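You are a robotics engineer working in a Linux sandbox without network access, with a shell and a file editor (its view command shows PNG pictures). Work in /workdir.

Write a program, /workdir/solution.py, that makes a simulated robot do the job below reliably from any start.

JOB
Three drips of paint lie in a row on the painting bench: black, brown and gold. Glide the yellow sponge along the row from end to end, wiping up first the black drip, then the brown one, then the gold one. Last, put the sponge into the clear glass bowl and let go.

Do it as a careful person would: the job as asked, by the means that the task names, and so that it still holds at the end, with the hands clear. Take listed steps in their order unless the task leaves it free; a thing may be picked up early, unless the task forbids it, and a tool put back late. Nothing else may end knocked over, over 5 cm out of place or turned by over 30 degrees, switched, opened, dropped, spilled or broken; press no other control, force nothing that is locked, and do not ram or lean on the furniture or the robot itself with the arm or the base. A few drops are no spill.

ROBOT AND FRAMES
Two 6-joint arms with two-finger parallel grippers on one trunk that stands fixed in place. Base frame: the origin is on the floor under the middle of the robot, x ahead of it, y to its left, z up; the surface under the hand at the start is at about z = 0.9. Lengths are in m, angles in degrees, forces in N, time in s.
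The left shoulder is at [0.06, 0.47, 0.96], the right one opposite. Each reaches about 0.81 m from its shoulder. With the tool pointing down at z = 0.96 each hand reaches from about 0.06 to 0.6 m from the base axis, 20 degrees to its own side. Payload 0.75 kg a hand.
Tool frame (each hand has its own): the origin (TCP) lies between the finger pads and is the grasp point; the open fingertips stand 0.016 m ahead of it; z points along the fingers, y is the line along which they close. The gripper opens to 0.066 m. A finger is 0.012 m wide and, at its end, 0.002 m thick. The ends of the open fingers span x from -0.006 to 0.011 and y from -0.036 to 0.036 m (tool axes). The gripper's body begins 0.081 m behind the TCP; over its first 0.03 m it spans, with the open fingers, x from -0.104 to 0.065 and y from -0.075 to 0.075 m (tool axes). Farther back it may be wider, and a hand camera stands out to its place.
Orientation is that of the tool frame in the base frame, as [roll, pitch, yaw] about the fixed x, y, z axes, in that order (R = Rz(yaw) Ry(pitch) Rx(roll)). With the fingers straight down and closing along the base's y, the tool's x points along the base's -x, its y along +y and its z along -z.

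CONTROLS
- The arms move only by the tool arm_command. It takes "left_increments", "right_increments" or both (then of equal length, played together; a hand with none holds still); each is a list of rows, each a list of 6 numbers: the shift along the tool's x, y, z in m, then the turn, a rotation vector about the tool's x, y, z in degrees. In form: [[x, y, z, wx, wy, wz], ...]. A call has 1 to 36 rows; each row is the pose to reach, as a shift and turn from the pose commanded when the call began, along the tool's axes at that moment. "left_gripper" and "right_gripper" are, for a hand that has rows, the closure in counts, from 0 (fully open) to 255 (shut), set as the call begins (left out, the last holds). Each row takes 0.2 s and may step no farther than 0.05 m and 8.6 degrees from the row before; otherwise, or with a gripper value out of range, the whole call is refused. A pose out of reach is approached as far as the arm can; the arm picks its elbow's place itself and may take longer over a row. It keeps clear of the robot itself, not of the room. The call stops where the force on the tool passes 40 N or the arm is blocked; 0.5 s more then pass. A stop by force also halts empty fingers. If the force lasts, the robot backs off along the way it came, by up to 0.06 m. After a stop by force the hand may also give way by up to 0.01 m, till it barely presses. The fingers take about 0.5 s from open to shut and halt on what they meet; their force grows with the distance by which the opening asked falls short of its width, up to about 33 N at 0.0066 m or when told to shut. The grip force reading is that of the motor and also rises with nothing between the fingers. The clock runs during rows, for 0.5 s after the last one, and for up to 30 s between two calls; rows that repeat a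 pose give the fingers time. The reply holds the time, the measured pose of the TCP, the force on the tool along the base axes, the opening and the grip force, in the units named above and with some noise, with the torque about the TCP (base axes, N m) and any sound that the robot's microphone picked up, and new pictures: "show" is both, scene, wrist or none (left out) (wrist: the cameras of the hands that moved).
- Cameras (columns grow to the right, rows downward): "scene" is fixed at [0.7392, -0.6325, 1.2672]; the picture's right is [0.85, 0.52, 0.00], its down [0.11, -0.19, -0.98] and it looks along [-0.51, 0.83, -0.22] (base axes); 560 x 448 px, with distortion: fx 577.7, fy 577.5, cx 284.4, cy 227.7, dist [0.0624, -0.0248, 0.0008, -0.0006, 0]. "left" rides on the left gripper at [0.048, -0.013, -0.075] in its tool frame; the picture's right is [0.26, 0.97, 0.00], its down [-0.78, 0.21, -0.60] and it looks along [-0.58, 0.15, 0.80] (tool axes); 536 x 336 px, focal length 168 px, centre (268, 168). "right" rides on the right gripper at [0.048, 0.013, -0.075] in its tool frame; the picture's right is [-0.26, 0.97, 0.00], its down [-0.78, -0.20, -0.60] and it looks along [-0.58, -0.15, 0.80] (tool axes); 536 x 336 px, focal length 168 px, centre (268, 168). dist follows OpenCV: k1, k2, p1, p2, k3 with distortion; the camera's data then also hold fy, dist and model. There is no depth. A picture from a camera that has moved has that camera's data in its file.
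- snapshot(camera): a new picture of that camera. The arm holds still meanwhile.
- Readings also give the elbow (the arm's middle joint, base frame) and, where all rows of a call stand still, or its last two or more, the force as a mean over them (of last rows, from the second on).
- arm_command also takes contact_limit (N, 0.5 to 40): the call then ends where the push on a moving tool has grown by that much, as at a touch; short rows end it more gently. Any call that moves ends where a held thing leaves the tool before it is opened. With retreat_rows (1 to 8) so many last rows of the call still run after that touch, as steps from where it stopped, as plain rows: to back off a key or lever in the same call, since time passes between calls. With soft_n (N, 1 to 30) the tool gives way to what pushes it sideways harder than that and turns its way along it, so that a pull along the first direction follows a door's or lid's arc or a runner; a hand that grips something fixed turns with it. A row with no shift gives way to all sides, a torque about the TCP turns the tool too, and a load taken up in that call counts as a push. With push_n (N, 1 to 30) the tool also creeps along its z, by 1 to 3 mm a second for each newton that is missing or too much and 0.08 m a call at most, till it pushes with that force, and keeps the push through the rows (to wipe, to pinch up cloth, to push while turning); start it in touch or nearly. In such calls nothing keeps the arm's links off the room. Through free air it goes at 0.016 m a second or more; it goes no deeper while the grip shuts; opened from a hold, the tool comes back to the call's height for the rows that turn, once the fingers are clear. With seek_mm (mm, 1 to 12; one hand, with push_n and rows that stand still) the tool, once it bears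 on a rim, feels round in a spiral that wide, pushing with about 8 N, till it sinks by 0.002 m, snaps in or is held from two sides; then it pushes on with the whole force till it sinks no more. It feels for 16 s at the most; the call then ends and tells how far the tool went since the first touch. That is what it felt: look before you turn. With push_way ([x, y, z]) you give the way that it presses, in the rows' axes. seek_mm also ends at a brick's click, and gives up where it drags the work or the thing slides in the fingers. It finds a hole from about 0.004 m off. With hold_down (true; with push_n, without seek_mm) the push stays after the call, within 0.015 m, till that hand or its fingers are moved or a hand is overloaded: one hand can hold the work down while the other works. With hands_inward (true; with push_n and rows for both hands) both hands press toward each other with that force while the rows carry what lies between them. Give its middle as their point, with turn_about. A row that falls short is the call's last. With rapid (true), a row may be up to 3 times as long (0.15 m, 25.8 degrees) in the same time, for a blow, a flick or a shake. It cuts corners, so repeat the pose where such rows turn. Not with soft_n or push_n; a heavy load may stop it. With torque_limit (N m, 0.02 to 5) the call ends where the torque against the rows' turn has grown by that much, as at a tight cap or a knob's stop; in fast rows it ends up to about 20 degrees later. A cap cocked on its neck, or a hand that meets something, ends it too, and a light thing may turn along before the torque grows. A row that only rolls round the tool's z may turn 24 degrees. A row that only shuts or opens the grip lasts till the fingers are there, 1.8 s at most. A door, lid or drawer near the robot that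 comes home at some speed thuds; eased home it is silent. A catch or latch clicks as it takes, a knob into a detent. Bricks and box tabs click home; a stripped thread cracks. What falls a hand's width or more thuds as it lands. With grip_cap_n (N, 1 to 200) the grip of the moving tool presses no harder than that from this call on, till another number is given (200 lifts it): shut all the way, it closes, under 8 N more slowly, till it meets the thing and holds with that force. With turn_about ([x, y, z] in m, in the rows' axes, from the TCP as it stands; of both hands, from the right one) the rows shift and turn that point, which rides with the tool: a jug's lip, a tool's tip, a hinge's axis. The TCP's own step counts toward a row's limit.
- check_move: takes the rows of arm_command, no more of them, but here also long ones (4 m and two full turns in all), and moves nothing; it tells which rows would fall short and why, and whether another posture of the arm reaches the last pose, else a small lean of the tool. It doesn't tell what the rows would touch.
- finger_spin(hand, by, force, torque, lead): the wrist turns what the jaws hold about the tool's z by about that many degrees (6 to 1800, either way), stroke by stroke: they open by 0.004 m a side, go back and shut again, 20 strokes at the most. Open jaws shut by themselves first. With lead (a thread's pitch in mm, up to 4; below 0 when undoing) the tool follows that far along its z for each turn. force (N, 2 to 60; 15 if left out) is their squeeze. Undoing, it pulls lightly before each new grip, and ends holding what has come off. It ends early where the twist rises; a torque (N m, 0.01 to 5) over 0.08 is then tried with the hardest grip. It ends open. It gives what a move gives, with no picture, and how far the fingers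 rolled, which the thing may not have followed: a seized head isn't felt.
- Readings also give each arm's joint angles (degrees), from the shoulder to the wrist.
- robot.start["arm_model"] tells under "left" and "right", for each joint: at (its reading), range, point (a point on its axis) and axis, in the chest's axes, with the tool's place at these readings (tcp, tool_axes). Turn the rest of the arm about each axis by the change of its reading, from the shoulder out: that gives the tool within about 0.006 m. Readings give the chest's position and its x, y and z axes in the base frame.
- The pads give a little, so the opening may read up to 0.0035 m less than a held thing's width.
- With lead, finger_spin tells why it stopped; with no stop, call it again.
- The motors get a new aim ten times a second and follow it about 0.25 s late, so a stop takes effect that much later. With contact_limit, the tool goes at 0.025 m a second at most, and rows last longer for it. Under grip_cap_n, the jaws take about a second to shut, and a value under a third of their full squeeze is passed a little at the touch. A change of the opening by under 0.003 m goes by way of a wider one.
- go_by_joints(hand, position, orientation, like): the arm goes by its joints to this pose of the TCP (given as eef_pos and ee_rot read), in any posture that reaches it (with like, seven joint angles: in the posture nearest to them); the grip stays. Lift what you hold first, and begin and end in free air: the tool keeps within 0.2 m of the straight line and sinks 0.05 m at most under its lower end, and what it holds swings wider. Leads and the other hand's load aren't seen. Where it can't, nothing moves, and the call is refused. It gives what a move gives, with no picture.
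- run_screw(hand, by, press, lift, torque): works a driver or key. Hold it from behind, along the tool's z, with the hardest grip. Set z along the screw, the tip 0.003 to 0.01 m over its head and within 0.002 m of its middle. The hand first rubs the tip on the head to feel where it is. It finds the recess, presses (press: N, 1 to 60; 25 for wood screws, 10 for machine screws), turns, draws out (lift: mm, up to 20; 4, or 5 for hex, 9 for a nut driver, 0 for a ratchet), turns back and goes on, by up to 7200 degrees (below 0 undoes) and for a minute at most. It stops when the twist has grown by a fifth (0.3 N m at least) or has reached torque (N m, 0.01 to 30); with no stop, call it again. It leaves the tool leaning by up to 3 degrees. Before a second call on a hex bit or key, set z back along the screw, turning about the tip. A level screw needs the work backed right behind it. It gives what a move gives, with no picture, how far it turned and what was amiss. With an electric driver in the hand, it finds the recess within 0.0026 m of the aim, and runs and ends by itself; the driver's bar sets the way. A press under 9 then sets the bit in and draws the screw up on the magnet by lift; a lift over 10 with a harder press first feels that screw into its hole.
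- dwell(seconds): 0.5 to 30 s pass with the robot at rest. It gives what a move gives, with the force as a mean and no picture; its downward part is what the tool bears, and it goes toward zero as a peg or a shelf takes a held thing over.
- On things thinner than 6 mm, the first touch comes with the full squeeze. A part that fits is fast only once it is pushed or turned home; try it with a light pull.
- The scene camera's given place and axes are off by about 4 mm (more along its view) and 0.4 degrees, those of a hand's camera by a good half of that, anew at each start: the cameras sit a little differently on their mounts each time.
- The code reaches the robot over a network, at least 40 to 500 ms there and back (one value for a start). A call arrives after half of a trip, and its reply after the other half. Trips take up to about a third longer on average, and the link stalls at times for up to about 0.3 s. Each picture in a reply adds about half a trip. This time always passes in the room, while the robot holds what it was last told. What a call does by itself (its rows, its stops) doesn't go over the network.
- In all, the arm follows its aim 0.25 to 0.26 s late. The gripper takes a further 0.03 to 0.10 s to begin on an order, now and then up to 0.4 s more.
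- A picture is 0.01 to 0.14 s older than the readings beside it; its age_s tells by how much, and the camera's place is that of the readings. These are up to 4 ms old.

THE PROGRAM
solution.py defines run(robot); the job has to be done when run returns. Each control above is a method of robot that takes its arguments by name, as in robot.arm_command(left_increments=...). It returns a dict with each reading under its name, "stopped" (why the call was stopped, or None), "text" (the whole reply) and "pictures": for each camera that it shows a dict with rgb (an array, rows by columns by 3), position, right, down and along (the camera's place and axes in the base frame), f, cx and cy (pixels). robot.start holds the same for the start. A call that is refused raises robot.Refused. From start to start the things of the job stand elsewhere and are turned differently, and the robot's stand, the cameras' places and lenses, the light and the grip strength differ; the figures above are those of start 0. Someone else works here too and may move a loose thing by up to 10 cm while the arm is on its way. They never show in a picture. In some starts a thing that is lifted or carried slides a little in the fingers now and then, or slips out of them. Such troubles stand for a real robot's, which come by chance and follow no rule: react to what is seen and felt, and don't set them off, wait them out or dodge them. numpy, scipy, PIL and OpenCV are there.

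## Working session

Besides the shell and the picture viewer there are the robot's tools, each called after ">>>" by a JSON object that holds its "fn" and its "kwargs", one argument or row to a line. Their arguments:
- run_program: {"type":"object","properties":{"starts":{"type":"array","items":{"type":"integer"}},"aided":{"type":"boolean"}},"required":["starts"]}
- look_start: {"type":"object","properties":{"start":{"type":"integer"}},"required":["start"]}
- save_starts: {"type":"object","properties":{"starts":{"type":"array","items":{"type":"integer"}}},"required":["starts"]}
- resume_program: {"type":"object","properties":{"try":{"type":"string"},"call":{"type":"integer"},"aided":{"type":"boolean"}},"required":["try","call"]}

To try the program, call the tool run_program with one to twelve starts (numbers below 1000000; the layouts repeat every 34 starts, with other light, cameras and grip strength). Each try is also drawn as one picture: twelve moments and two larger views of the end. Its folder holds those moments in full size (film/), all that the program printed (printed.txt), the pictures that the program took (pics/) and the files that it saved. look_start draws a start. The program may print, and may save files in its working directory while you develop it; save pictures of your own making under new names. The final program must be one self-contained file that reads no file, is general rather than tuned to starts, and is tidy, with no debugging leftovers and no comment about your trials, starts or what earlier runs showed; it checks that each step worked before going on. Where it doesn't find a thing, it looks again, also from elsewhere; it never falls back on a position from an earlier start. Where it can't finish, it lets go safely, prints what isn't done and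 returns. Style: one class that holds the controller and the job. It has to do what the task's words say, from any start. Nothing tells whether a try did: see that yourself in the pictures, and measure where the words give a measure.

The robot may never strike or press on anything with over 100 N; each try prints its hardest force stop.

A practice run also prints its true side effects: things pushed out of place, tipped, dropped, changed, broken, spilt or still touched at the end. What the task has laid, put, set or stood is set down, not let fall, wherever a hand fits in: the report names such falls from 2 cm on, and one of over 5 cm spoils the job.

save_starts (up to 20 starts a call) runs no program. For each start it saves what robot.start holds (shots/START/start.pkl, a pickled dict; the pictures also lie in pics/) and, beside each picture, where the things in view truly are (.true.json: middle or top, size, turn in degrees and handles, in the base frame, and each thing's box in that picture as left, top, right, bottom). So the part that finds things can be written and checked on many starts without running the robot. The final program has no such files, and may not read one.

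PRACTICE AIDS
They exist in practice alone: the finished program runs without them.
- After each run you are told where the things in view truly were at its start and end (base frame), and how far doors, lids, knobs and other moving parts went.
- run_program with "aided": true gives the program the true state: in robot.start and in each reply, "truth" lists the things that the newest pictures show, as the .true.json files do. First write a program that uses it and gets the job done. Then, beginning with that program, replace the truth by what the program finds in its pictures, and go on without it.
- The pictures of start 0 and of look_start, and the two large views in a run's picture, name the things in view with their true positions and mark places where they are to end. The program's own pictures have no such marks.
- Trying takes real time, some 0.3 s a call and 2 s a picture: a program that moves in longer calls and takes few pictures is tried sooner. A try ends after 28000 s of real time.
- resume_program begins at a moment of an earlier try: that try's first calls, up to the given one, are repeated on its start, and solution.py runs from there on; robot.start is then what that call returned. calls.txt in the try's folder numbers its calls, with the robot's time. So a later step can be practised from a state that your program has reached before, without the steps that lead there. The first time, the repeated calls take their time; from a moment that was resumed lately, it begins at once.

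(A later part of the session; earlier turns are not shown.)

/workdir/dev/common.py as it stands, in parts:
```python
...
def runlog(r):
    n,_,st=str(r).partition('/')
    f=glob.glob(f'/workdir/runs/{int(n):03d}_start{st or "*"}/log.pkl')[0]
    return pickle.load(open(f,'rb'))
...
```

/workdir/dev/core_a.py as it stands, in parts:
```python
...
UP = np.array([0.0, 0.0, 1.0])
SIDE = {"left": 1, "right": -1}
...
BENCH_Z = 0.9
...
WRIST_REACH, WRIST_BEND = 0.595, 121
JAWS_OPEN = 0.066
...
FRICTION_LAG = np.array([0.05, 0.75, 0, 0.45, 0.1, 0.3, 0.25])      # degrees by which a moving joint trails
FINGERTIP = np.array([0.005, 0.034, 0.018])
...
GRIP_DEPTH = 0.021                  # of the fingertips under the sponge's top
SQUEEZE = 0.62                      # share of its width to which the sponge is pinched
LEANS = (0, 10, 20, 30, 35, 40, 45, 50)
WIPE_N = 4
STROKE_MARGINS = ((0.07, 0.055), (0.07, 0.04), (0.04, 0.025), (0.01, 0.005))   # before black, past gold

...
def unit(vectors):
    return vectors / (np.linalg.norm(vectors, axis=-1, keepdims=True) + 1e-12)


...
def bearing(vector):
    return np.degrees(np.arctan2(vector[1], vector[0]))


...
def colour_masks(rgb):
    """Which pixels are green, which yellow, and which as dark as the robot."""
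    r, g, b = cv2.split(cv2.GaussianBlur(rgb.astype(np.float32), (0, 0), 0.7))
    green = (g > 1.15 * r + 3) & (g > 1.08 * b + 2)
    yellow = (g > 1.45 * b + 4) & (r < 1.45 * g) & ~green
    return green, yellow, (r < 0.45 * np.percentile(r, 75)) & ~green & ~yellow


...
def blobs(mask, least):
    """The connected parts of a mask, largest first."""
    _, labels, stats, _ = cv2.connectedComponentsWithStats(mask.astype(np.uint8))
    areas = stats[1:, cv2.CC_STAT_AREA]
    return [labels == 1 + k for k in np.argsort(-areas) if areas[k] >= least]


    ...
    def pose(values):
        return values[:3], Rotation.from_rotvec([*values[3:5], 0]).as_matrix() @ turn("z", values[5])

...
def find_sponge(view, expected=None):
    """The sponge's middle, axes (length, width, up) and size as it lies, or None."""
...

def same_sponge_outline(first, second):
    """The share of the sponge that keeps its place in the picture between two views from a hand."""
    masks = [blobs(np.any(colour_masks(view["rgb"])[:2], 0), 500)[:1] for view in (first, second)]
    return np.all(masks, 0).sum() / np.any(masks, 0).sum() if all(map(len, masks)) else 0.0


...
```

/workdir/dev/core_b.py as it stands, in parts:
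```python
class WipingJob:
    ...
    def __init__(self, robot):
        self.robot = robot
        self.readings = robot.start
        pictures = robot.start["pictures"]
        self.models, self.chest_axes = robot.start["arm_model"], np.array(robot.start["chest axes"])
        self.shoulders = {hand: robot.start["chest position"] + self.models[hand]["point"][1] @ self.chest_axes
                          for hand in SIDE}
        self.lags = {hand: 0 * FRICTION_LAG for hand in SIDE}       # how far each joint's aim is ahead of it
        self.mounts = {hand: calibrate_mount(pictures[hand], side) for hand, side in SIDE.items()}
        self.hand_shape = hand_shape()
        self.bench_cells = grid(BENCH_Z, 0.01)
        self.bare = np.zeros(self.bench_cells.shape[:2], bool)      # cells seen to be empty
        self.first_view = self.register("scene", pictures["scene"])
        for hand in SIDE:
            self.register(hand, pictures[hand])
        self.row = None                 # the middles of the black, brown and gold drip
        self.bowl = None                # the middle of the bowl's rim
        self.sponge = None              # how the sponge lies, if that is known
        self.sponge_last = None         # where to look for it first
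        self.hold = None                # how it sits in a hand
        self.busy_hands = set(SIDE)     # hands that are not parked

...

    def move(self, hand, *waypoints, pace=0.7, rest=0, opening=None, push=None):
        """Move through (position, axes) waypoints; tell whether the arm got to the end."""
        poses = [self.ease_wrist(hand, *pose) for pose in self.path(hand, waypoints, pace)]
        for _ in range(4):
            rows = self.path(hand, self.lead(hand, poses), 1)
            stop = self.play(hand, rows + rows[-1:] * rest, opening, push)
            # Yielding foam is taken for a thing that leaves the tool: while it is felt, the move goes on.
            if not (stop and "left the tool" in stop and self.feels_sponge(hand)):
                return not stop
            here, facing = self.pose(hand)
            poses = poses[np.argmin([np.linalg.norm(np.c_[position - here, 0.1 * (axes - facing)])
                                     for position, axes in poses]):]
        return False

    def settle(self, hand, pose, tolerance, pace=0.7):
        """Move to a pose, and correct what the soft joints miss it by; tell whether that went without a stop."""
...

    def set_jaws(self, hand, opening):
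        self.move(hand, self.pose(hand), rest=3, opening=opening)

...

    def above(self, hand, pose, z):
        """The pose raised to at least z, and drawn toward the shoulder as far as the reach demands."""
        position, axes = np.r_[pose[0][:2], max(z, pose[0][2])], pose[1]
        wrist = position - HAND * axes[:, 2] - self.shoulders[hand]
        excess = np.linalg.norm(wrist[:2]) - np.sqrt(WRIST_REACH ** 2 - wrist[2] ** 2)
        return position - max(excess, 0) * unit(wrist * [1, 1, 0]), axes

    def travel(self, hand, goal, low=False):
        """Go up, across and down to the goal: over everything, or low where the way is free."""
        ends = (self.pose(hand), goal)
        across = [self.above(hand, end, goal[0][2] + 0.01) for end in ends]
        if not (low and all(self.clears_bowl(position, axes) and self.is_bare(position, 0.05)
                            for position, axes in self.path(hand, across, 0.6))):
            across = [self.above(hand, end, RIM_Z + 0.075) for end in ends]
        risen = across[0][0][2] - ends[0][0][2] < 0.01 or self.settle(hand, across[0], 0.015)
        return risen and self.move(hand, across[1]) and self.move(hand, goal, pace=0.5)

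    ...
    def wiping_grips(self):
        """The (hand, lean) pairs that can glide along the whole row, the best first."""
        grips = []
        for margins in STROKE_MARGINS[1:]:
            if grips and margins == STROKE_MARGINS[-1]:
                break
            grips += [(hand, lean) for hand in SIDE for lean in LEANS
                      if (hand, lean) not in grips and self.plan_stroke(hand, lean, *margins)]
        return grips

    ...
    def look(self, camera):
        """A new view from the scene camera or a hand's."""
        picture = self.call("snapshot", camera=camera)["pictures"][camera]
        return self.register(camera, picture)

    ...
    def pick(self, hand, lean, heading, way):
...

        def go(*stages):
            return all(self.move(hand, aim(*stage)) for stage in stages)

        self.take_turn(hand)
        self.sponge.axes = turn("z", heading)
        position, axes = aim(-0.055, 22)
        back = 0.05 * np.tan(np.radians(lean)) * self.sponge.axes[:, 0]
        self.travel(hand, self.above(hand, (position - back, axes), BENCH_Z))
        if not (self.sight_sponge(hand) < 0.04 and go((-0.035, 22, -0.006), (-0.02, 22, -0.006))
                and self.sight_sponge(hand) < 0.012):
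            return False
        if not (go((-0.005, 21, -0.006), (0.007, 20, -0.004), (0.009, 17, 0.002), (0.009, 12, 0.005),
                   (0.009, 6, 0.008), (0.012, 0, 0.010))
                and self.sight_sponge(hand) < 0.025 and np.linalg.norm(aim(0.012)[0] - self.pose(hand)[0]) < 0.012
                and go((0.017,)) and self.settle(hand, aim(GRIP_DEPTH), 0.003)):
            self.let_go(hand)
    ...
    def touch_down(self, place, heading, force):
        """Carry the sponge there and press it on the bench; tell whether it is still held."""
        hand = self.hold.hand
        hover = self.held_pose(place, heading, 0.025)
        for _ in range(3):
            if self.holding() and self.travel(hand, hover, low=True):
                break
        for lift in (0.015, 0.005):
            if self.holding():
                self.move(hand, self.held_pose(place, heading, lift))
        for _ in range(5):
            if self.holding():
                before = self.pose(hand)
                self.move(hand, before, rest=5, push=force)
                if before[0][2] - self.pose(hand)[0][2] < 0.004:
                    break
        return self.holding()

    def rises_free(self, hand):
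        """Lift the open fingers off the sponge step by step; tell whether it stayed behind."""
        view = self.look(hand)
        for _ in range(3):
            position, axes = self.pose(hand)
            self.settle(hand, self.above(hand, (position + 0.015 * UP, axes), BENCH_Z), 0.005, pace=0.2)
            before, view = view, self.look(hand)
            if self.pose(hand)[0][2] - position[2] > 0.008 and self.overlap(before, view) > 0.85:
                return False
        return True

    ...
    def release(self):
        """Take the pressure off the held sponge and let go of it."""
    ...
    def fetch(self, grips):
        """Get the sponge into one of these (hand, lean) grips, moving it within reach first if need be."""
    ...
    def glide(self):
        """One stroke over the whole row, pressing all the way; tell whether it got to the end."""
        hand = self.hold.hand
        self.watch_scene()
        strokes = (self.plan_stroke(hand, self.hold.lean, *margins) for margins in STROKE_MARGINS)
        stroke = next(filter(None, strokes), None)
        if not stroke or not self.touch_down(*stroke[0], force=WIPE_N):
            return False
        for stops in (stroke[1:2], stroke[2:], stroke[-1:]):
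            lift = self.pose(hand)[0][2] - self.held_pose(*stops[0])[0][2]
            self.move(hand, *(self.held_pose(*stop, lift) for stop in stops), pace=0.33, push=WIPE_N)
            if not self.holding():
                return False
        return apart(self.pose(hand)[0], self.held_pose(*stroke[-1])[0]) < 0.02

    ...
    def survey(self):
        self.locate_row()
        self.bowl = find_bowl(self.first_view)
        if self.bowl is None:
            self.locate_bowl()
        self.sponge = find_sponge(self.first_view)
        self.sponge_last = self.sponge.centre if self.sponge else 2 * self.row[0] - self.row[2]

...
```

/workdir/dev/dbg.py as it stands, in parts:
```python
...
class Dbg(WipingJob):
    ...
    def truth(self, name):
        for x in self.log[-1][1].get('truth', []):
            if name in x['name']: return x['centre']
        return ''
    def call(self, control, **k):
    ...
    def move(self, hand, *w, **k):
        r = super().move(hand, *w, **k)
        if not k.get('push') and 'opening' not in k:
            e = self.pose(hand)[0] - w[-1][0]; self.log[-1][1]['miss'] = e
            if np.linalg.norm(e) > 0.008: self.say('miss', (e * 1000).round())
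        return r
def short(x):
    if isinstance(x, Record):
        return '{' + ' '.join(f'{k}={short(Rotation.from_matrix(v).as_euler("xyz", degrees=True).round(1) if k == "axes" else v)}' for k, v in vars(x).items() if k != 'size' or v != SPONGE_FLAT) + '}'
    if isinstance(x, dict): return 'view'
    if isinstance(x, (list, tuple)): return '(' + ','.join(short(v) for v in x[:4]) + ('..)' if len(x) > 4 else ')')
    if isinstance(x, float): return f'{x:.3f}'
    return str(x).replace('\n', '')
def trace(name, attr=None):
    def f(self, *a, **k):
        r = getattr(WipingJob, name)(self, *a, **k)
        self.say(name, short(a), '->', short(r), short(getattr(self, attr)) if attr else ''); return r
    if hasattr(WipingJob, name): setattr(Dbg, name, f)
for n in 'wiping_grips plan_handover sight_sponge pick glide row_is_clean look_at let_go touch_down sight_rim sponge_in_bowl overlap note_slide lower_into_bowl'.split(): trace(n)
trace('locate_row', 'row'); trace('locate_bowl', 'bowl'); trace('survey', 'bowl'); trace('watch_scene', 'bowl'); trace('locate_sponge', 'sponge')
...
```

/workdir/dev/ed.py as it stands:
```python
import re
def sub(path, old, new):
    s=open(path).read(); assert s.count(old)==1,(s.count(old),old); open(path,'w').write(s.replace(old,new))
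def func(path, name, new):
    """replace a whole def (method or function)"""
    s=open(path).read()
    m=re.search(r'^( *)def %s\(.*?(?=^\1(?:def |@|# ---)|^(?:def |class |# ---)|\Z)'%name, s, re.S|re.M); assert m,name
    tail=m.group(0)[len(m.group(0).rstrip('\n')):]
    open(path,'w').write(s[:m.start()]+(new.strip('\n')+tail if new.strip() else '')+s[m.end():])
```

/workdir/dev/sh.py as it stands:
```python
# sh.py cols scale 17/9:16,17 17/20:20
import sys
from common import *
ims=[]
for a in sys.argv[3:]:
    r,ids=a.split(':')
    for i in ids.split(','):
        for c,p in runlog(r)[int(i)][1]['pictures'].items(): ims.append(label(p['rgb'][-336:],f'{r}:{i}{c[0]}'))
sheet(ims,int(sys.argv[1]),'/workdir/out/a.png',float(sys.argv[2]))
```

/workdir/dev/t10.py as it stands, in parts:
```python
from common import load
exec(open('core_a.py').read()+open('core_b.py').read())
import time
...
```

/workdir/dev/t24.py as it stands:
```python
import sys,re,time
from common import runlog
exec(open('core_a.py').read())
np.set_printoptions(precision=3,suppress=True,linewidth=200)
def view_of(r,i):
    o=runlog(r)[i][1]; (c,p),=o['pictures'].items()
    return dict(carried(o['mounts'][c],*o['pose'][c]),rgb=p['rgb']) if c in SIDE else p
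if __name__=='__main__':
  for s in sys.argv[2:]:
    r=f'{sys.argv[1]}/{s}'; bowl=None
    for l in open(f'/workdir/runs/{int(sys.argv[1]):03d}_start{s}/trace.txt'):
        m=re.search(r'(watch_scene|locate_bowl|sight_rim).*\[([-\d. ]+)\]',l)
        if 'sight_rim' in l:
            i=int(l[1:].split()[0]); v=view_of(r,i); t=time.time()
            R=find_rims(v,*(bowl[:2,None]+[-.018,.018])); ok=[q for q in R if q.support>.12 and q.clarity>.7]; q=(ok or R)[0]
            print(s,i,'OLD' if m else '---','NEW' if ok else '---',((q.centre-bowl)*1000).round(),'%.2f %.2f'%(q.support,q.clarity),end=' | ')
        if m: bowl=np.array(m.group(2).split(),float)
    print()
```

```bash
cd /workdir/dev; ./tr 20 2 26 36; ./tr 20 5 27 36; ./tr 20 9 108 113;  cat > t28.py <<'E'
from t24 import *
exec(open('core_b.py').read())
for s in sys.argv[2:]:
    r=f'{sys.argv[1]}/{s}'; L=runlog(r); out=[]
    for l in open(f'/workdir/runs/{int(sys.argv[1]):03d}_start{s}/trace.txt'):
        if 'overlap' in l:
            i=int(l[1:].split()[0]); k=max(j for j in range(i) if L[j][0]=='snapshot'); a,b=view_of(r,k),view_of(r,i)
            tz=[[t['centre'][2] for t in L[j][1]['truth'] if t['name']=='sponge'][0] for j in (k,i)]
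            ar=[blobs(np.any(colour_masks(v['rgb'])[:2],0),500)[0].sum() for v in (a,b)]
            f=[find_sponge(v) for v in (a,b)]
            out.append(f"{i}: h{(b['position'][2]-a['position'][2])*1000:.0f} t{(tz[1]-tz[0])*1000:.0f} o{float(l.split()[-1]):.2f} f"+(f"{(f[1].centre[2]-f[0].centre[2])*1000:.0f}" if all(f) else ''.join('+' if x else '-' for x in f)))
    print(s,' | '.join(out))
E
python3 t28.py 20 1 2 6 9 26 29 3 5 7 8
```

```text
26 . l 6 P [0.5027,0.2029,0.9305] [-177.0,45.5,130.7] F [2.2,0.6,8.6] 0.0419 6.7 [0.51,0.191,0.917]
26 touch_down ([0.509 0.198 0.9 ],-51.590) -> True 
27 . l 3 P [0.5061,0.1717,0.9291] [-177.2,45.8,131.2] F [-12.0,9.6,5.3] 0.0422 7.6 [0.514,0.163,0.916]
28 . l 20 P [0.5079,-0.069,0.9311] [-177.4,45.8,130.6] F [-13.7,22.6,8.3] 0.0423 7.9 [0.52,-0.066,0.915]
29 . l 1 P [0.5082,-0.081,0.9313] [-177.5,45.8,130.6] F [-14.4,23.8,7.4] 0.0423 8.0 [0.52,-0.078,0.915]
30 . l 1 P [0.5062,-0.0818,0.9309] [-178.0,45.5,130.3] F [-0.3,8.6,8.6] 0.0418 9.0 [0.52,-0.078,0.915]
30 glide () -> True 
30 plan_handover (((right,0),(right,10),(right,20))) -> ([0.4 -0.05 0.9 ],-76.127) 
31 . l 4 [0.4799,-0.0795,1.0285] [-176.6,42.8,130.2] F [-5.8,8.8,-8.2] 0.042 6.4 [0.491,-0.078,1.004]
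31 miss [-14. -13. -26.]
32 . l 1 [0.4943,-0.0692,1.0412] [-178.0,44.7,130.1] F [12.0,-16.3,7.5] 0.0419 6.0 [0.505,-0.068,1.017]
32 !! stopped in row 1 (left hand): the force on the tool passed its limit at 40 N (the readings are from after the stop); the commanded pose is now t
32 miss [1. -3. -13.]
33 . l 1 [0.4913,-0.0659,1.039] [-178.0,43.4,130.1] F [24.4,-29.8,6.6] 0.0419 6.1 [0.502,-0.065,1.014]
33 miss [0. -1. -15.]
34 . l 1 [0.4907,-0.0648,1.0597] [-178.2,44.8,129.9] F [-1.1,1.2,-7.2] 0.0419 6.3 [0.502,-0.064,1.035]
35 . l 5 [0.3966,-0.0415,1.052] [-177.2,45.5,106.1] F [16.9,-21.0,3.4] 0.0419 6.0 [0.402,-0.045,1.031]
36 . l 5 [0.398,-0.042,0.9645] [-178.1,46.4,105.3] F [1.9,-1.9,5.7] 0.0419 6.6 [0.403,-0.047,0.945]
36 miss [1. -0. 12.]
27 . l 3 P [0.5533,0.2352,0.9315] [-174.0,43.5,138.3] F [-14.6,8.8,6.3] 0.0413 6.8 [0.553,0.224,0.916]
28 . l 20 P [0.558,-0.0222,0.9222] [-174.5,43.9,137.4] F [-17.8,22.9,8.1] 0.0416 8.3 [0.558,-0.034,0.915]
29 . l 1 P [0.5582,-0.0345,0.922] [-174.6,43.9,137.7] F [-18.5,24.3,7.2] 0.0416 7.3 [0.558,-0.047,0.915]
30 . l 1 P [0.5551,-0.0352,0.9221] [-174.0,43.6,137.9] F [24.8,-14.7,11.8] 0.0418 8.5 [0.556,-0.048,0.915]
30 glide () -> True 
30 plan_handover (((right,0),(right,10),(right,20))) -> ([0.425 -0.075 0.9 ],-46.246) 
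31 . l 4 [0.5268,-0.0354,1.0199] [-173.2,40.0,136.9] F [-4.5,5.0,-8.5] 0.041 5.9 [0.529,-0.048,1.004]
31 miss [-11. -17. -34.]
32 . l 2 [0.5301,-0.0282,1.0355] [-174.0,41.5,136.7] F [-25.5,25.7,-11.7] 0.0413 6.0 [0.533,-0.041,1.02]
32 !! stopped in row 2 (left hand): the force on the tool passed its limit at 40 N (the readings are from after the stop); the commanded pose is now t
32 miss [-8. -10. -18.]
33 . l 1 [0.526,-0.0259,1.0301] [-173.8,40.0,136.8] F [15.6,-14.1,10.0] 0.0413 6.7 [0.528,-0.039,1.014]
33 !! stopped in row 1 (left hand): the force on the tool passed its limit at 40 N (the readings are from after the stop); the commanded pose is now t
33 miss [2. -4. -24.]
34 . l 1 [0.5196,-0.0193,1.0353] [-174.0,38.1,136.6] F [14.2,-13.5,-1.8] 0.0413 6.1 [0.522,-0.032,1.019]
34 miss [1. -1. -19.]
35 . l 1 [0.5195,-0.0193,1.0567] [-173.3,40.4,137.4] F [25.1,-26.0,9.4] 0.0413 6.1 [0.522,-0.032,1.041]
36 . l 4 [0.4241,-0.0683,1.0385] [-174.8,42.1,137.3] F [18.0,-28.6,6.1] 0.0413 6.1 [0.426,-0.082,1.025]
36 miss [2. -2. -16.]
108 . r 5 [0.4271,0.0726,1.0487] [178.7,39.6,-101.3] F [-21.8,-25.0,-11.6] 0.0408 5.8 [0.425,0.089,1.033]
109 . r 5 [0.4509,0.1002,0.9554] [179.1,40.2,-100.6] F [-22.0,-25.6,-4.1] 0.0408 5.9 [0.447,0.117,0.94]
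110 . r 1 [0.4519,0.0991,0.9352] [178.9,39.8,-101.4] F [24.7,27.2,1.9] 0.0408 5.6 [0.447,0.116,0.92]
110 miss [2. -0. -10.]
111 . r 1 [0.4508,0.0989,0.9363] [179.2,40.1,-100.6] F [-20.2,-24.9,-5.0] 0.0408 5.9 [0.446,0.116,0.921]
111 !! stopped in row 1 (right hand): the force on the tool passed its limit at 40 N (the readings are from after the stop); the commanded pose is now
112 . r 6 P [0.4522,0.1006,0.9308] [179.8,40.9,-100.4] F [6.9,9.7,7.3] 0.0412 6.4 [0.448,0.118,0.917]
113 . r 6 P [0.4525,0.101,0.9277] [179.9,41.2,-100.3] F [10.3,12.9,8.6] 0.0411 6.5 [0.447,0.118,0.916]
113 touch_down ([0.453 0.108 0.9 ],79.790) -> True 
1 57: h16 t0 o0.61 f0 | 59: h15 t0 o0.73 f0 | 61: h15 t0 o0.79 f-0 | 111: h13 t4 o0.85 f4 | 117: h11 t5 o0.92 f5 | 122: h11 t5 o0.92 f5 | 128: h15 t8 o0.88 f8 | 135: h15 t6 o0.86 f7
2 46: h16 t1 o0.61 f-+ | 48: h14 t8 o0.75 f8 | 50: h15 t-9 o0.64 f-9 | 114: h14 t4 o0.85 f4 | 119: h18 t2 o0.75 f1 | 121: h14 t7 o0.83 f7 | 123: h14 t-9 o0.61 f-8 | 180: h11 t0 o0.84 f0 | 182: h15 t0 o0.79 f0 | 184: h15 t0 o0.82 f-0
6 32: h11 t0 o0.81 f-2 | 34: h15 t0 o0.79 f1 | 36: h15 t0 o0.81 f1 | 83: h14 t0 o0.66 f-1 | 85: h14 t0 o0.77 f-0 | 87: h15 t0 o0.80 f0 | 128: h13 t1 o0.79 f0 | 130: h14 t4 o0.78 f3 | 132: h15 t-9 o0.71 f-9
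9 70: h16 t0 o0.59 f-0 | 72: h14 t0 o0.72 f0 | 74: h15 t0 o0.80 f-0 | 130: h13 t0 o0.71 f-+ | 132: h15 t9 o0.82 f8 | 134: h15 t10 o0.81 f8 | 181: h14 t1 o0.81 f1 | 183: h15 t3 o0.81 f3 | 185: h15 t-1 o0.78 f-1
26 32: h14 t9 o0.90 f9 | 38: h12 t1 o0.80 f1 | 40: h16 t8 o0.84 f8 | 42: h14 t-9 o0.58 f-9 | 89: h14 t0 o0.61 f1 | 91: h14 t0 o0.74 f-2 | 93: h15 t0 o0.76 f0 | 140: h13 t2 o0.82 f2 | 142: h15 t1 o0.78 f1 | 144: h15 t-3 o0.76 f-4
29 62: h16 t0 o0.59 f1 | 64: h13 t0 o0.72 f0 | 66: h16 t0 o0.78 f0 | 113: h15 t0 o0.74 f-0 | 115: h16 t0 o0.78 f0 | 117: h14 t0 o0.83 f-0
3 45: h16 t1 o0.72 f-0 | 47: h15 t7 o0.81 f7 | 49: h14 t8 o0.76 f8 | 96: h13 t0 o0.79 f0 | 98: h16 t8 o0.78 f7 | 100: h14 t-13 o0.70 f-13
5 49: h16 t0 o0.59 f0 | 51: h15 t0 o0.74 f0 | 53: h15 t0 o0.79 f0 | 94: h11 t2 o0.85 f2 | 96: h14 t1 o0.81 f1 | 98: h15 t-3 o0.77 f-3
7 45: h15 t0 o0.41 f-+ | 47: h14 t0 o0.63 f1 | 49: h15 t0 o0.77 f0 | 95: h15 t1 o0.80 f1 | 97: h14 t8 o0.86 f8 | 103: h11 t3 o0.90 f3 | 108: h14 t3 o0.83 f4 | 110: h14 t9 o0.85 f9 | 112: h14 t-8 o0.73 f-8
8 47: h13 t0 o0.73 f0 | 49: h14 t0 o0.79 f-1 | 51: h16 t0 o0.81 f1 | 95: h14 t-1 o0.76 f-1 | 97: h14 t0 o0.81 f-1 | 99: h16 t0 o0.82 f1
```

```bash
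cd /workdir/dev; python3 sh.py 4 0.75 20/3:43,45,47,49 20/26:36,38,40,42 20/1:109,111,115,117 20/8:45,47,49,51; cat > t29.py <<'E'
from t24 import *
for s in sys.argv[2:]:
    r=f'{sys.argv[1]}/{s}'; L=runlog(r); seq=[]
    for l in open(f'/workdir/runs/{int(sys.argv[1]):03d}_start{s}/trace.txt'):
        if 'overlap' in l:
            i=int(l[1:].split()[0]); k=max(j for j in range(i) if L[j][0]=='snapshot')
            if not seq or seq[-1][-1]!=k: seq.append([k])
            seq[-1].append(i)
    for q in seq[:3]:
        out=[]
        for i in q:
            v=view_of(r,i); (c,_),=L[i][1]['pictures'].items(); p,R=L[i][1]['pose'][c]; f=find_sponge(v)
            if not f: out.append('-'); continue
            ax=f.axes*([1,1,1] if f.axes[:,1]@R[:,1]>0 else [-1,-1,1])
            tips=[(p+R@(FINGERTIP*[1,sg,1])-f.centre)@ax for sg in (-1,1)]
            y=R[:,1]@ax
            out.append(f"y{(tips[0][1]+tips[1][1])*500:.1f} d{16-tips[0][2]*1000:.0f},{16-tips[1][2]*1000:.0f} w{np.degrees(y[0]):.0f} r{np.degrees(np.arcsin(ax[2,1])):.0f}")
        print(s,q[0],' > '.join(out))
E
python3 t29.py 20 1 2 6 9 26 29 3 5 7 8
```

```text
1 54 y0.1 d18,14 w0 r-5 > y-0.2 d3,-1 w1 r-5 > y-0.1 d-12,-16 w0 r-5 > y0.6 d-28,-32 w0 r-5
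1 109 y0.9 d24,18 w-3 r-6 > y0.2 d15,10 w-3 r-6
1 115 y0.3 d15,24 w-2 r6 > y1.2 d15,12 w-2 r-3
2 43 - > y0.1 d2,4 w1 r0 > y-1.5 d2,-10 w4 r-12 > y15.4 d-29,-24 w5 r3
2 112 y0.3 d16,17 w0 r-0 > y-0.4 d6,8 w-0 r0
2 117 y-0.2 d19,20 w-3 r-0 > y-0.2 d1,4 w-3 r2 > y0.7 d-14,5 w-2 r15 > y-17.7 d-26,-26 w-1 r-0
6 30 y0.4 d18,17 w-0 r-1 > y0.7 d6,5 w-1 r-1 > y0.5 d-8,-8 w-1 r-0 > y0.4 d-23,-23 w-1 r-0
6 81 y0.6 d16,17 w-0 r-0 > y0.5 d1,2 w-0 r-0 > y0.2 d-13,-12 w-0 r-0 > y-0.7 d-28,-27 w-0 r-1
6 126 y0.4 d16,17 w-1 r2 > y0.3 d4,4 w-2 r0 > y-2.1 d5,-20 w-3 r-21 > y-18.1 d-12,-45 w-4 r-29
9 67 y0.0 d22,26 w-0 r5 > y-0.4 d6,11 w-2 r5 > y-0.1 d-8,-4 w-3 r5 > y-0.6 d-23,-19 w-2 r5
9 128 - > y-0.1 d1,3 w1 r3 > y1.8 d-12,3 w-1 r14 > y5.3 d-27,3 w1 r27
9 179 y0.3 d16,21 w-2 r7 > y0.8 d5,7 w-2 r4 > y-0.9 d4,-15 w4 r-13 > y-13.5 d-1,-35 w4 r-27
26 30 y-0.3 d13,10 w-0 r-2 > y0.4 d9,4 w-1 r-4
26 36 y0.1 d15,12 w-3 r-2 > y0.7 d5,0 w2 r-3 > y-0.6 d5,-16 w5 r-17 > y16.9 d-27,-30 w6 r-2
26 87 y-0.2 d10,7 w1 r0 > y-0.9 d-3,-6 w-0 r0 > y-1.7 d-19,-22 w1 r0 > y-2.2 d-34,-37 w1 r0
29 59 y0.3 d16,19 w-0 r2 > y-0.1 d1,4 w0 r2 > y0.5 d-12,-10 w0 r2 > y0.4 d-28,-25 w0 r2
29 111 y-0.1 d17,15 w-1 r-1 > y-0.7 d1,-1 w-1 r-1 > y-0.9 d-15,-16 w-1 r-1 > y-1.1 d-29,-31 w-1 r-1
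3 42 y0.2 d21,18 w-1 r-0 > y-0.4 d4,3 w-1 r1 > y1.6 d-13,4 w-6 r17 > y5.8 d-29,5 w-11 r32
3 94 y-1.0 d16,14 w-1 r-1 > y-0.6 d0,5 w1 r5 > y0.9 d-17,4 w2 r19 > y17.3 d-43,-17 w5 r24
5 46 y0.4 d15,13 w-0 r-6 > y-0.6 d0,-1 w-1 r-6 > y0.0 d-14,-16 w-1 r-6 > y0.9 d-30,-31 w-1 r-5
5 92 y0.7 d15,18 w-2 r1 > y0.6 d7,6 w-2 r-2 > y-1.2 d3,-15 w2 r-17 > y-14.9 d-5,-37 w3 r-30
7 42 - > y0.7 d6,4 w-1 r-4 > y1.3 d-7,-9 w-1 r-4 > y2.5 d-22,-24 w-1 r-4
7 92 y0.2 d13,20 w-0 r5 > y-0.1 d6,0 w3 r-6 > y-1.4 d7,-12 w7 r-18
7 101 y1.2 d10,11 w-2 r1 > y0.3 d7,-2 w-2 r-7
8 44 y0.5 d20,21 w-0 r-0 > y0.2 d6,8 w0 r0 > y0.5 d-8,-7 w0 r0 > y0.7 d-23,-22 w0 r0
8 93 y-1.7 d21,16 w2 r-4 > y0.9 d4,2 w3 r-1 > y1.0 d-12,-13 w3 r-1 > y1.7 d-27,-28 w3 r-1
```

View /workdir/out/a.png

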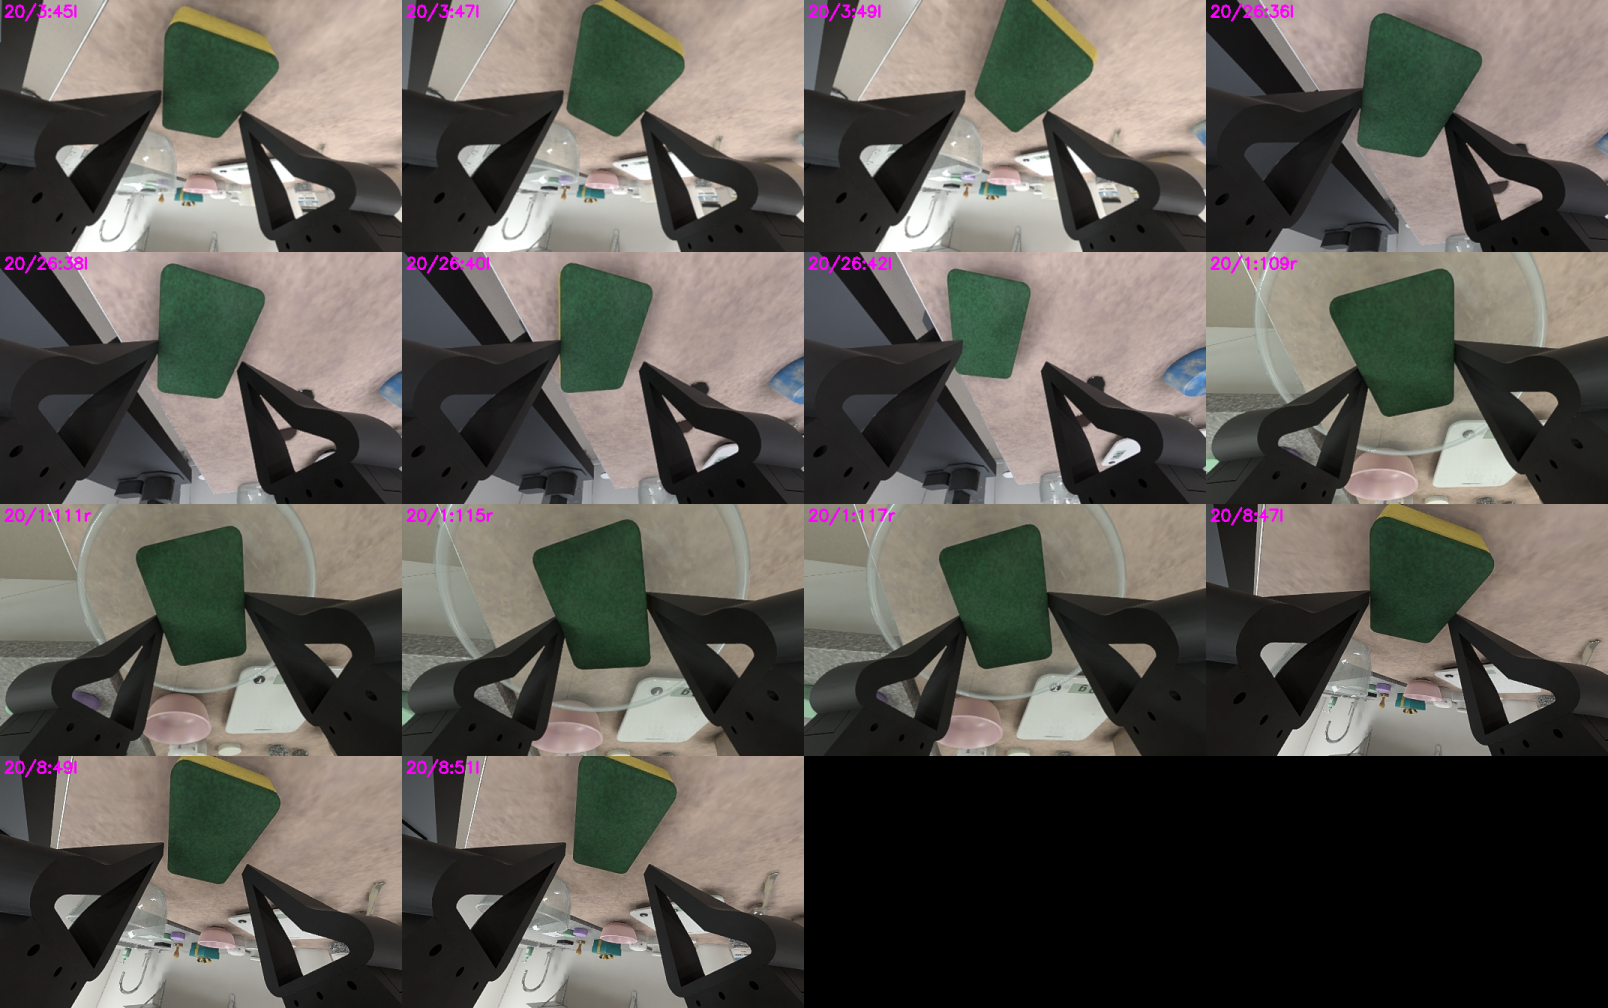

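```bash
cd /workdir/dev; python3 - <<'E'
from ed import *
A,B='core_a.py','core_b.py'
func(A,'same_sponge_outline','')
sub(A,"SQUEEZE = 0.62 ","SQUEEZE = 0.73 ")
sub(A,"STROKE_MARGINS = ((0.07, 0.055), (0.07, 0.04), (0.04, 0.025), (0.01, 0.005))   # before black, past gold",
 "# The stroke's length before the black drip and past the gold one. The first pair is reach to spare.\nSTROKE_MARGINS = ((0.085, 0.06), (0.07, 0.045), (0.07, 0.03), (0.04, 0.025), (0.01, 0.005))")
sub(B,"        for margins in STROKE_MARGINS[1:]:\n","        for margins in STROKE_MARGINS:\n")
sub(B,"*margins) for margins in STROKE_MARGINS)","*margins) for margins in STROKE_MARGINS[1:])")
func(B,'rises_free',''); func(B,'overlap','')
func(B,'set_jaws','''
    def await_jaws(self, hand):
        """Wait till the fingers have come to rest; on foam they swing for a while."""
        for _ in range(8):
            before = self.readings[f"{hand}_width"]
            self.call("dwell", seconds=0.5)
            if max(abs(self.readings[f"{hand}_width"] - width) for width in (before, self.openings[hand])) < 0.002:
                return

    def set_jaws(self, hand, opening):
        self.openings[hand] = opening
        self.play(hand, [self.pose(hand)], **{f"{hand}_gripper": round(255 * (1 - opening / JAWS_OPEN))})
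        self.await_jaws(hand)
''')
func(B,'play','''
    def play(self, hand, poses, **options):
        """Send the poses as rows; give the reason if the arm stopped short, else None.

        The rows are reckoned from the measured pose, so each move also makes up for what
        the one before fell short.
        """
        origin, axes = self.pose(hand)
        for first in range(0, len(poses), 20):
            part = poses[first:first + 20]
            options[f"{hand}_increments"] = [
                np.r_[(position - origin) @ axes, Rotation.from_matrix(axes.T @ aim).as_rotvec(degrees=True)].tolist()
                for position, aim in part]
            if "push_n" in options:
                options["push_way"] = (-UP @ axes).tolist()
            reply = self.call("arm_command", **options)
            if reply["stopped"] or "out of reach" in reply["text"]:
                self.lags[hand] = 0 * FRICTION_LAG
                return reply["stopped"] or "out of reach"
            origin, axes = part[-1]
        return None
''')
sub(B,"pace=0.7, rest=0, opening=None, push=None):","pace=0.7, rest=0, **options):")
sub(B,"rows[-1:] * rest, opening, push)","rows[-1:] * rest, **options)")
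sub(B,"                return not stop\n","                return not stop\n            self.await_jaws(hand)\n")
sub(B,"rest=5, push=force","rest=5, push_n=force"); sub(B,"pace=0.33, push=WIPE_N","pace=0.33, push_n=WIPE_N")
sub(B,"        self.mounts = {","        self.openings = dict.fromkeys(SIDE, JAWS_OPEN)              # as last asked for\n        self.mounts = {")
sub(B,"def above(self, hand, pose, z):","def above(self, hand, pose, z, reach=WRIST_REACH - 0.025):")
sub(B,"np.sqrt(WRIST_REACH ** 2 - wrist[2] ** 2)","np.sqrt(reach ** 2 - wrist[2] ** 2)")
sub(B,"across = [self.above(hand, end, goal[0][2] + 0.01) for end in ends]","across = [self.above(hand, end, goal[0][2] + 0.01, WRIST_REACH) for end in ends]")
sub(B,"self.above(hand, (position - back, axes), BENCH_Z))","self.above(hand, (position - back, axes), BENCH_Z, WRIST_REACH))")
func(B,'let_go','''
    def fingertip_gaps(self, hand):
        """How far the two open fingertips are seen to be from the sponge, or None."""
        self.sponge = find_sponge(self.look(hand), self.sponge)
        if not self.sponge:
            return None
        position, axes = self.pose(hand)
        tips = position + FINGERTIP * [[1, -1, 1], [1, 1, 1]] @ axes.T
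        return (abs((tips - self.sponge.centre) @ self.sponge.axes) - np.array(self.sponge.size) / 2).max(1)

    def let_go(self, hand):
        """Open and lift the fingers off the sponge, watching that it stays behind.

        A fingertip that catches under the scourer is drawn out sideways. If both catch,
        the sponge is set back and nudged to one side.
        """
        start, axes = self.pose(hand)
        across = unit(axes[:, 1] * [1, 1, 0])
        self.set_jaws(hand, JAWS_OPEN)
        aim = start + 0.028 * UP
        for _ in range(12):
            self.settle(hand, self.above(hand, (aim, axes), BENCH_Z, WRIST_REACH), 0.005, pace=0.2)
            gaps, here = self.fingertip_gaps(hand), self.pose(hand)[0]
            if here[2] - start[2] > 0.07 if gaps is None else gaps.min() > 0.005:
                return
            if gaps is not None and gaps.min() < 0.003 and gaps.max() > 0.007:
                aim = here + 0.01 * np.sign(gaps[0] - gaps[1]) * unit(axes[:, 1] * [1, 1, 0]) + 0.002 * UP
            elif gaps is None or gaps.max() > 0.003 or here[2] - start[2] < 0.033:
                aim = here + 0.01 * UP
            else:
                across = -across
                self.settle(hand, (start, axes), 0.004, pace=0.2)
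                self.move(hand, (start + 0.003 * across, axes))
                aim = start + 0.028 * UP + 0.007 * across
        raise RuntimeError("the sponge clings to the fingers")
''')
sub('dbg.py',"overlap note_slide","fingertip_gaps note_slide")
sub('dbg.py',"if not k.get('push') and 'opening' not in k:","if not k.get('push_n'):")
E
cat > e10.py <<'E'

def EXP(j):
    j.survey(); out=[]
    real=j.fingertip_gaps
    def g(h):
        r=real(h); out.append(('-' if r is None else f"{r[0]*1000:.0f},{r[1]*1000:.0f}")+f" z{(j.truth('sponge') or [0,0,0])[2]*1000-916:.0f}"); return r
    j.fingertip_gaps=g; place=j.sponge.centre.copy()
    for lean in (0,20,40,0,20,40,0,20):
        j.fetch([('left',l) for l in sorted(LEANS,key=lambda l:abs(l-lean))]); L=j.hold.lean; w=j.readings['left_width'],j.readings['left_grip_force']
        j.touch_down(place,bearing(place-j.shoulders['left']),3); j.release()
        print(L,w,' > '.join(out)); out.clear()
E
cat core_a.py core_b.py dbg.py e10.py > ../solution.py; python3 -m pyflakes ../solution.py 2>&1 | head -3; python3 -c "exec(open('../solution.py').read())"
```

```text
python3.13: No module named pyflakes
```

>>> {"fn": "run_program", "kwargs": {
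  "starts": [1,2,3,26],
  "aided": true
}}

```text
start 1: the program crashed; ended at 215 s after 228 calls; force stops 0; side effects: sponge is still touched; picture: runs/022_start1/film.png
truly, at the start (base frame, m): sponge middle [0.339, 0.24, 0.916]; glass test bowl middle [0.433, -0.32, 0.94], turned 168.0 degrees; kitchen scale tare button middle [0.564, -0.225, 0.919], slid to -0.0 (shut 0.0, open 0.002); blue mould plunger middle [0.59, 0.105, 0.932], turned -90.0 degrees
truly, at the end (base frame, m): sponge middle [0.273, 0.138, 0.948]; glass test bowl middle [0.433, -0.32, 0.94], turned 168.0 degrees; blue mould plunger middle [0.59, 0.105, 0.932], turned -90.0 degrees; blue mould sleeve middle [0.65, 0.21, 0.937], turned -90.0 degrees; teaspoon middle [0.605, -0.035, 0.907], turned -6.0 degrees; shower steamer middle [0.63, -0.525, 0.921], turned -90.0 degrees; kitchen scale tare button middle [0.564, -0.225, 0.919], slid to -0.0 (shut 0.0, open 0.002); shower steamer middle [0.63, -0.6, 0.921], turned -90.0 degrees; pink weighing bowl middle [0.65, -0.355, 0.926], turned -90.0 degrees
truly, parts that move: kitchen scale tare button slides from 0 (shut) to 2 (open) mm: -0 at the start, -0 to -0 on the way, -0 at the end; turntable plate turns from 0 (shut) to 360 (open) degrees: 0 at the start, 0 to 0 on the way, 0 at the end
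0 (0.0483, 4.9) -0,2 z23 > 0,2 z32 > 1,2 z21 > 1,2 z31 > 10,16 z0
20 (0.0486, 4.6) 1,2 z14 > 1,2 z24 > 2,2 z9 > 4,2 z18 > 14,2 z24 > 16,1 z26 > 33,35 z0
35 (0.0478, 5.8) 11,10 z0
0 (0.0457, 4.2) 9,15 z0
Traceback (most recent call last):
  File "solution.py", line 1108, in run
    try: (EXP(j) if 'EXP' in globals() else j.run())
          ~~~^^^
  File "solution.py", line 1120, in EXP
    j.touch_down(place,bearing(place-j.shoulders['left']),3); j.release()
                                                              ~~~~~~~~~^^
  File "solution.py", line 891, in release
    self.let_go(hold.hand)
    ~~~~~~~~~~~^^^^^^^^^^^
  File "solution.py", line 1092, in f
    r = getattr(WipingJob, name)(self, *a, **k)
  File "solution.py", line 880, in let_go
    raise RuntimeError("the sponge clings to the fingers")
RuntimeError: the sponge clings to the fingers

start 2: the program crashed; ended at 104 s after 110 calls; force stops 0; side effects: none; picture: runs/022_start2/film.png
truly, at the start (base frame, m): sponge middle [0.49, 0.38, 0.916]; glass test bowl middle [0.43, -0.193, 0.94], turned 24.0 degrees; blue mould plunger middle [0.64, 0.155, 0.932], turned -90.0 degrees; shower steamer middle [0.68, -0.475, 0.921], turned -90.0 degrees
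truly, at the end (base frame, m): sponge middle [0.475, 0.382, 0.916]; glass test bowl middle [0.43, -0.193, 0.94], turned 24.0 degrees; blue mould sleeve middle [0.7, 0.26, 0.937], turned -90.0 degrees; blue mould plunger middle [0.64, 0.155, 0.932], turned -90.0 degrees; mint green paintbrush middle [0.637, 0.655, 0.904], turned -12.0 degrees; sprayed paper towel middle [0.762, 0.568, 0.918], its own corners [[0.652, 0.579, 0.915], [0.726, 0.464, 0.915], [0.872, 0.557, 0.918], [0.798, 0.673, 0.919]], 100% lying open; half-painted bath bomb middle [0.766, 0.572, 0.936], turned -90.0 degrees; turntable plate middle [0.772, 0.571, 0.916], turned to 0.0 degrees (shut 0.0, open 360.0); turntable middle [0.772, 0.571, 0.905], turned -59.0 degrees; steel mixing bowl middle [0.81, 0.11, 0.941], turned -90.0 degrees; teaspoon middle [0.655, 0.015, 0.907], turned -6.0 degrees
truly, parts that move: turntable plate turns from 0 (shut) to 360 (open) degrees: 0 at the start, 0 to 0 on the way, 0 at the end
0 (0.0489, 4.6) 10,6 z0
20 (0.0476, 4.6) 9,10 z0
Traceback (most recent call last):
  File "solution.py", line 1108, in run
    try: (EXP(j) if 'EXP' in globals() else j.run())
          ~~~^^^
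  File "solution.py", line 1120, in EXP
    j.touch_down(place,bearing(place-j.shoulders['left']),3); j.release()
                                                              ~~~~~~~~~^^
  File "solution.py", line 885, in release
    position, axes = self.pose(hold.hand)
                               ^^^^^^^^^
AttributeError: 'NoneType' object has no attribute 'hand'

start 3: the program crashed; ended at 54 s after 54 calls; force stops 0; side effects: sponge is still touched; picture: runs/022_start3/film.png
truly, at the start (base frame, m): sponge middle [0.346, 0.296, 0.916]; glass test bowl middle [0.368, -0.177, 0.94], turned 14.0 degrees; blue mould plunger middle [0.59, 0.205, 0.932], turned -90.0 degrees; shower steamer middle [0.63, -0.5, 0.921], turned -90.0 degrees; shower steamer middle [0.63, -0.425, 0.921], turned -90.0 degrees; blue mould sleeve middle [0.65, 0.31, 0.937], turned -90.0 degrees; teaspoon middle [0.605, 0.065, 0.907], turned -6.0 degrees
truly, at the end (base frame, m): sponge middle [0.403, 0.4, 0.945]; glass test bowl middle [0.368, -0.177, 0.94], turned 14.0 degrees; blue mould sleeve middle [0.65, 0.31, 0.937], turned -90.0 degrees; blue mould plunger middle [0.59, 0.205, 0.932], turned -90.0 degrees; mint green paintbrush middle [0.587, 0.705, 0.904], turned -12.0 degrees; sprayed paper towel middle [0.712, 0.618, 0.918], its own corners [[0.602, 0.629, 0.915], [0.676, 0.514, 0.915], [0.822, 0.607, 0.918], [0.748, 0.723, 0.919]], 100% lying open; half-painted bath bomb middle [0.716, 0.622, 0.936], turned -90.0 degrees; turntable plate middle [0.722, 0.621, 0.916], turned to 0.0 degrees (shut 0.0, open 360.0); teaspoon middle [0.605, 0.065, 0.907], turned -6.0 degrees; shower steamer middle [0.63, -0.5, 0.921], turned -90.0 degrees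; shower steamer middle [0.63, -0.425, 0.921], turned -90.0 degrees; steel mixing bowl middle [0.76, 0.16, 0.941], turned -90.0 degrees
truly, parts that move: turntable plate turns from 0 (shut) to 360 (open) degrees: 0 at the start, 0 to 0 on the way, 0 at the end
Traceback (most recent call last):
  File "solution.py", line 1108, in run
    try: (EXP(j) if 'EXP' in globals() else j.run())
          ~~~^^^
  File "solution.py", line 1120, in EXP
    j.touch_down(place,bearing(place-j.shoulders['left']),3); j.release()
                                                              ~~~~~~~~~^^
  File "solution.py", line 891, in release
    self.let_go(hold.hand)
    ~~~~~~~~~~~^^^^^^^^^^^
  File "solution.py", line 1092, in f
    r = getattr(WipingJob, name)(self, *a, **k)
  File "solution.py", line 880, in let_go
    raise RuntimeError("the sponge clings to the fingers")
RuntimeError: the sponge clings to the fingers

start 26: the program ran to its end; ended at 258 s after 264 calls; force stops 0; side effects: none; picture: runs/022_start26/film.png
truly, at the start (base frame, m): sponge middle [0.537, 0.265, 0.916]; glass test bowl middle [0.449, -0.395, 0.94], turned 83.0 degrees; mint green paintbrush middle [0.637, 0.555, 0.904], turned -12.0 degrees
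truly, at the end (base frame, m): sponge middle [0.543, 0.271, 0.916]; glass test bowl middle [0.449, -0.395, 0.94], turned 83.0 degrees; blue mould sleeve middle [0.7, 0.16, 0.937], turned -90.0 degrees; blue mould plunger middle [0.64, 0.055, 0.932], turned -90.0 degrees; sprayed paper towel middle [0.762, 0.468, 0.918], its own corners [[0.652, 0.479, 0.915], [0.726, 0.364, 0.915], [0.872, 0.457, 0.918], [0.798, 0.572, 0.919]], 100% lying open; half-painted bath bomb middle [0.766, 0.471, 0.936], turned -90.0 degrees; mint green paintbrush middle [0.637, 0.555, 0.904], turned -12.0 degrees; turntable plate middle [0.772, 0.471, 0.916], turned to 0.0 degrees (shut 0.0, open 360.0); steel mixing bowl middle [0.81, 0.01, 0.941], turned -90.0 degrees; teaspoon middle [0.655, -0.085, 0.907], turned -6.0 degrees; black paint cup middle [0.744, 0.621, 0.919], turned -90.0 degrees; blotting paper towel middle [0.719, 0.649, 0.9], its own corners [[0.606, 0.725, 0.9], [0.605, 0.575, 0.9], [0.833, 0.574, 0.9], [0.834, 0.724, 0.9]], 100% lying open
truly, parts that move: kitchen scale tare button slides from 0 (shut) to 2 (open) mm: -0 at the start, -0 to -0 on the way, -0 at the end; turntable plate turns from 0 (shut) to 360 (open) degrees: 0 at the start, 0 to 0 on the way, 0 at the end; airbrush power button slides from 0 (shut) to 2 (open) mm: -0 at the start, -0 to -0 on the way, -0 at the end
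0 (0.0484, 5.5) 4,2 z7 > 16,16 z0
20 (0.0485, 4.6) 7,7 z0
40 (0.0488, 5.7) 0,2 z7 > 0,2 z18 > 8,9 z0
0 (0.048, 4.9) 8,8 z0
20 (0.0477, 4.3) 6,6 z0
40 (0.0477, 5.8) 9,10 z0
0 (0.0486, 4.8) 8,8 z0
20 (0.0479, 5.0) 5,6 z0 > 15,16 z0
```

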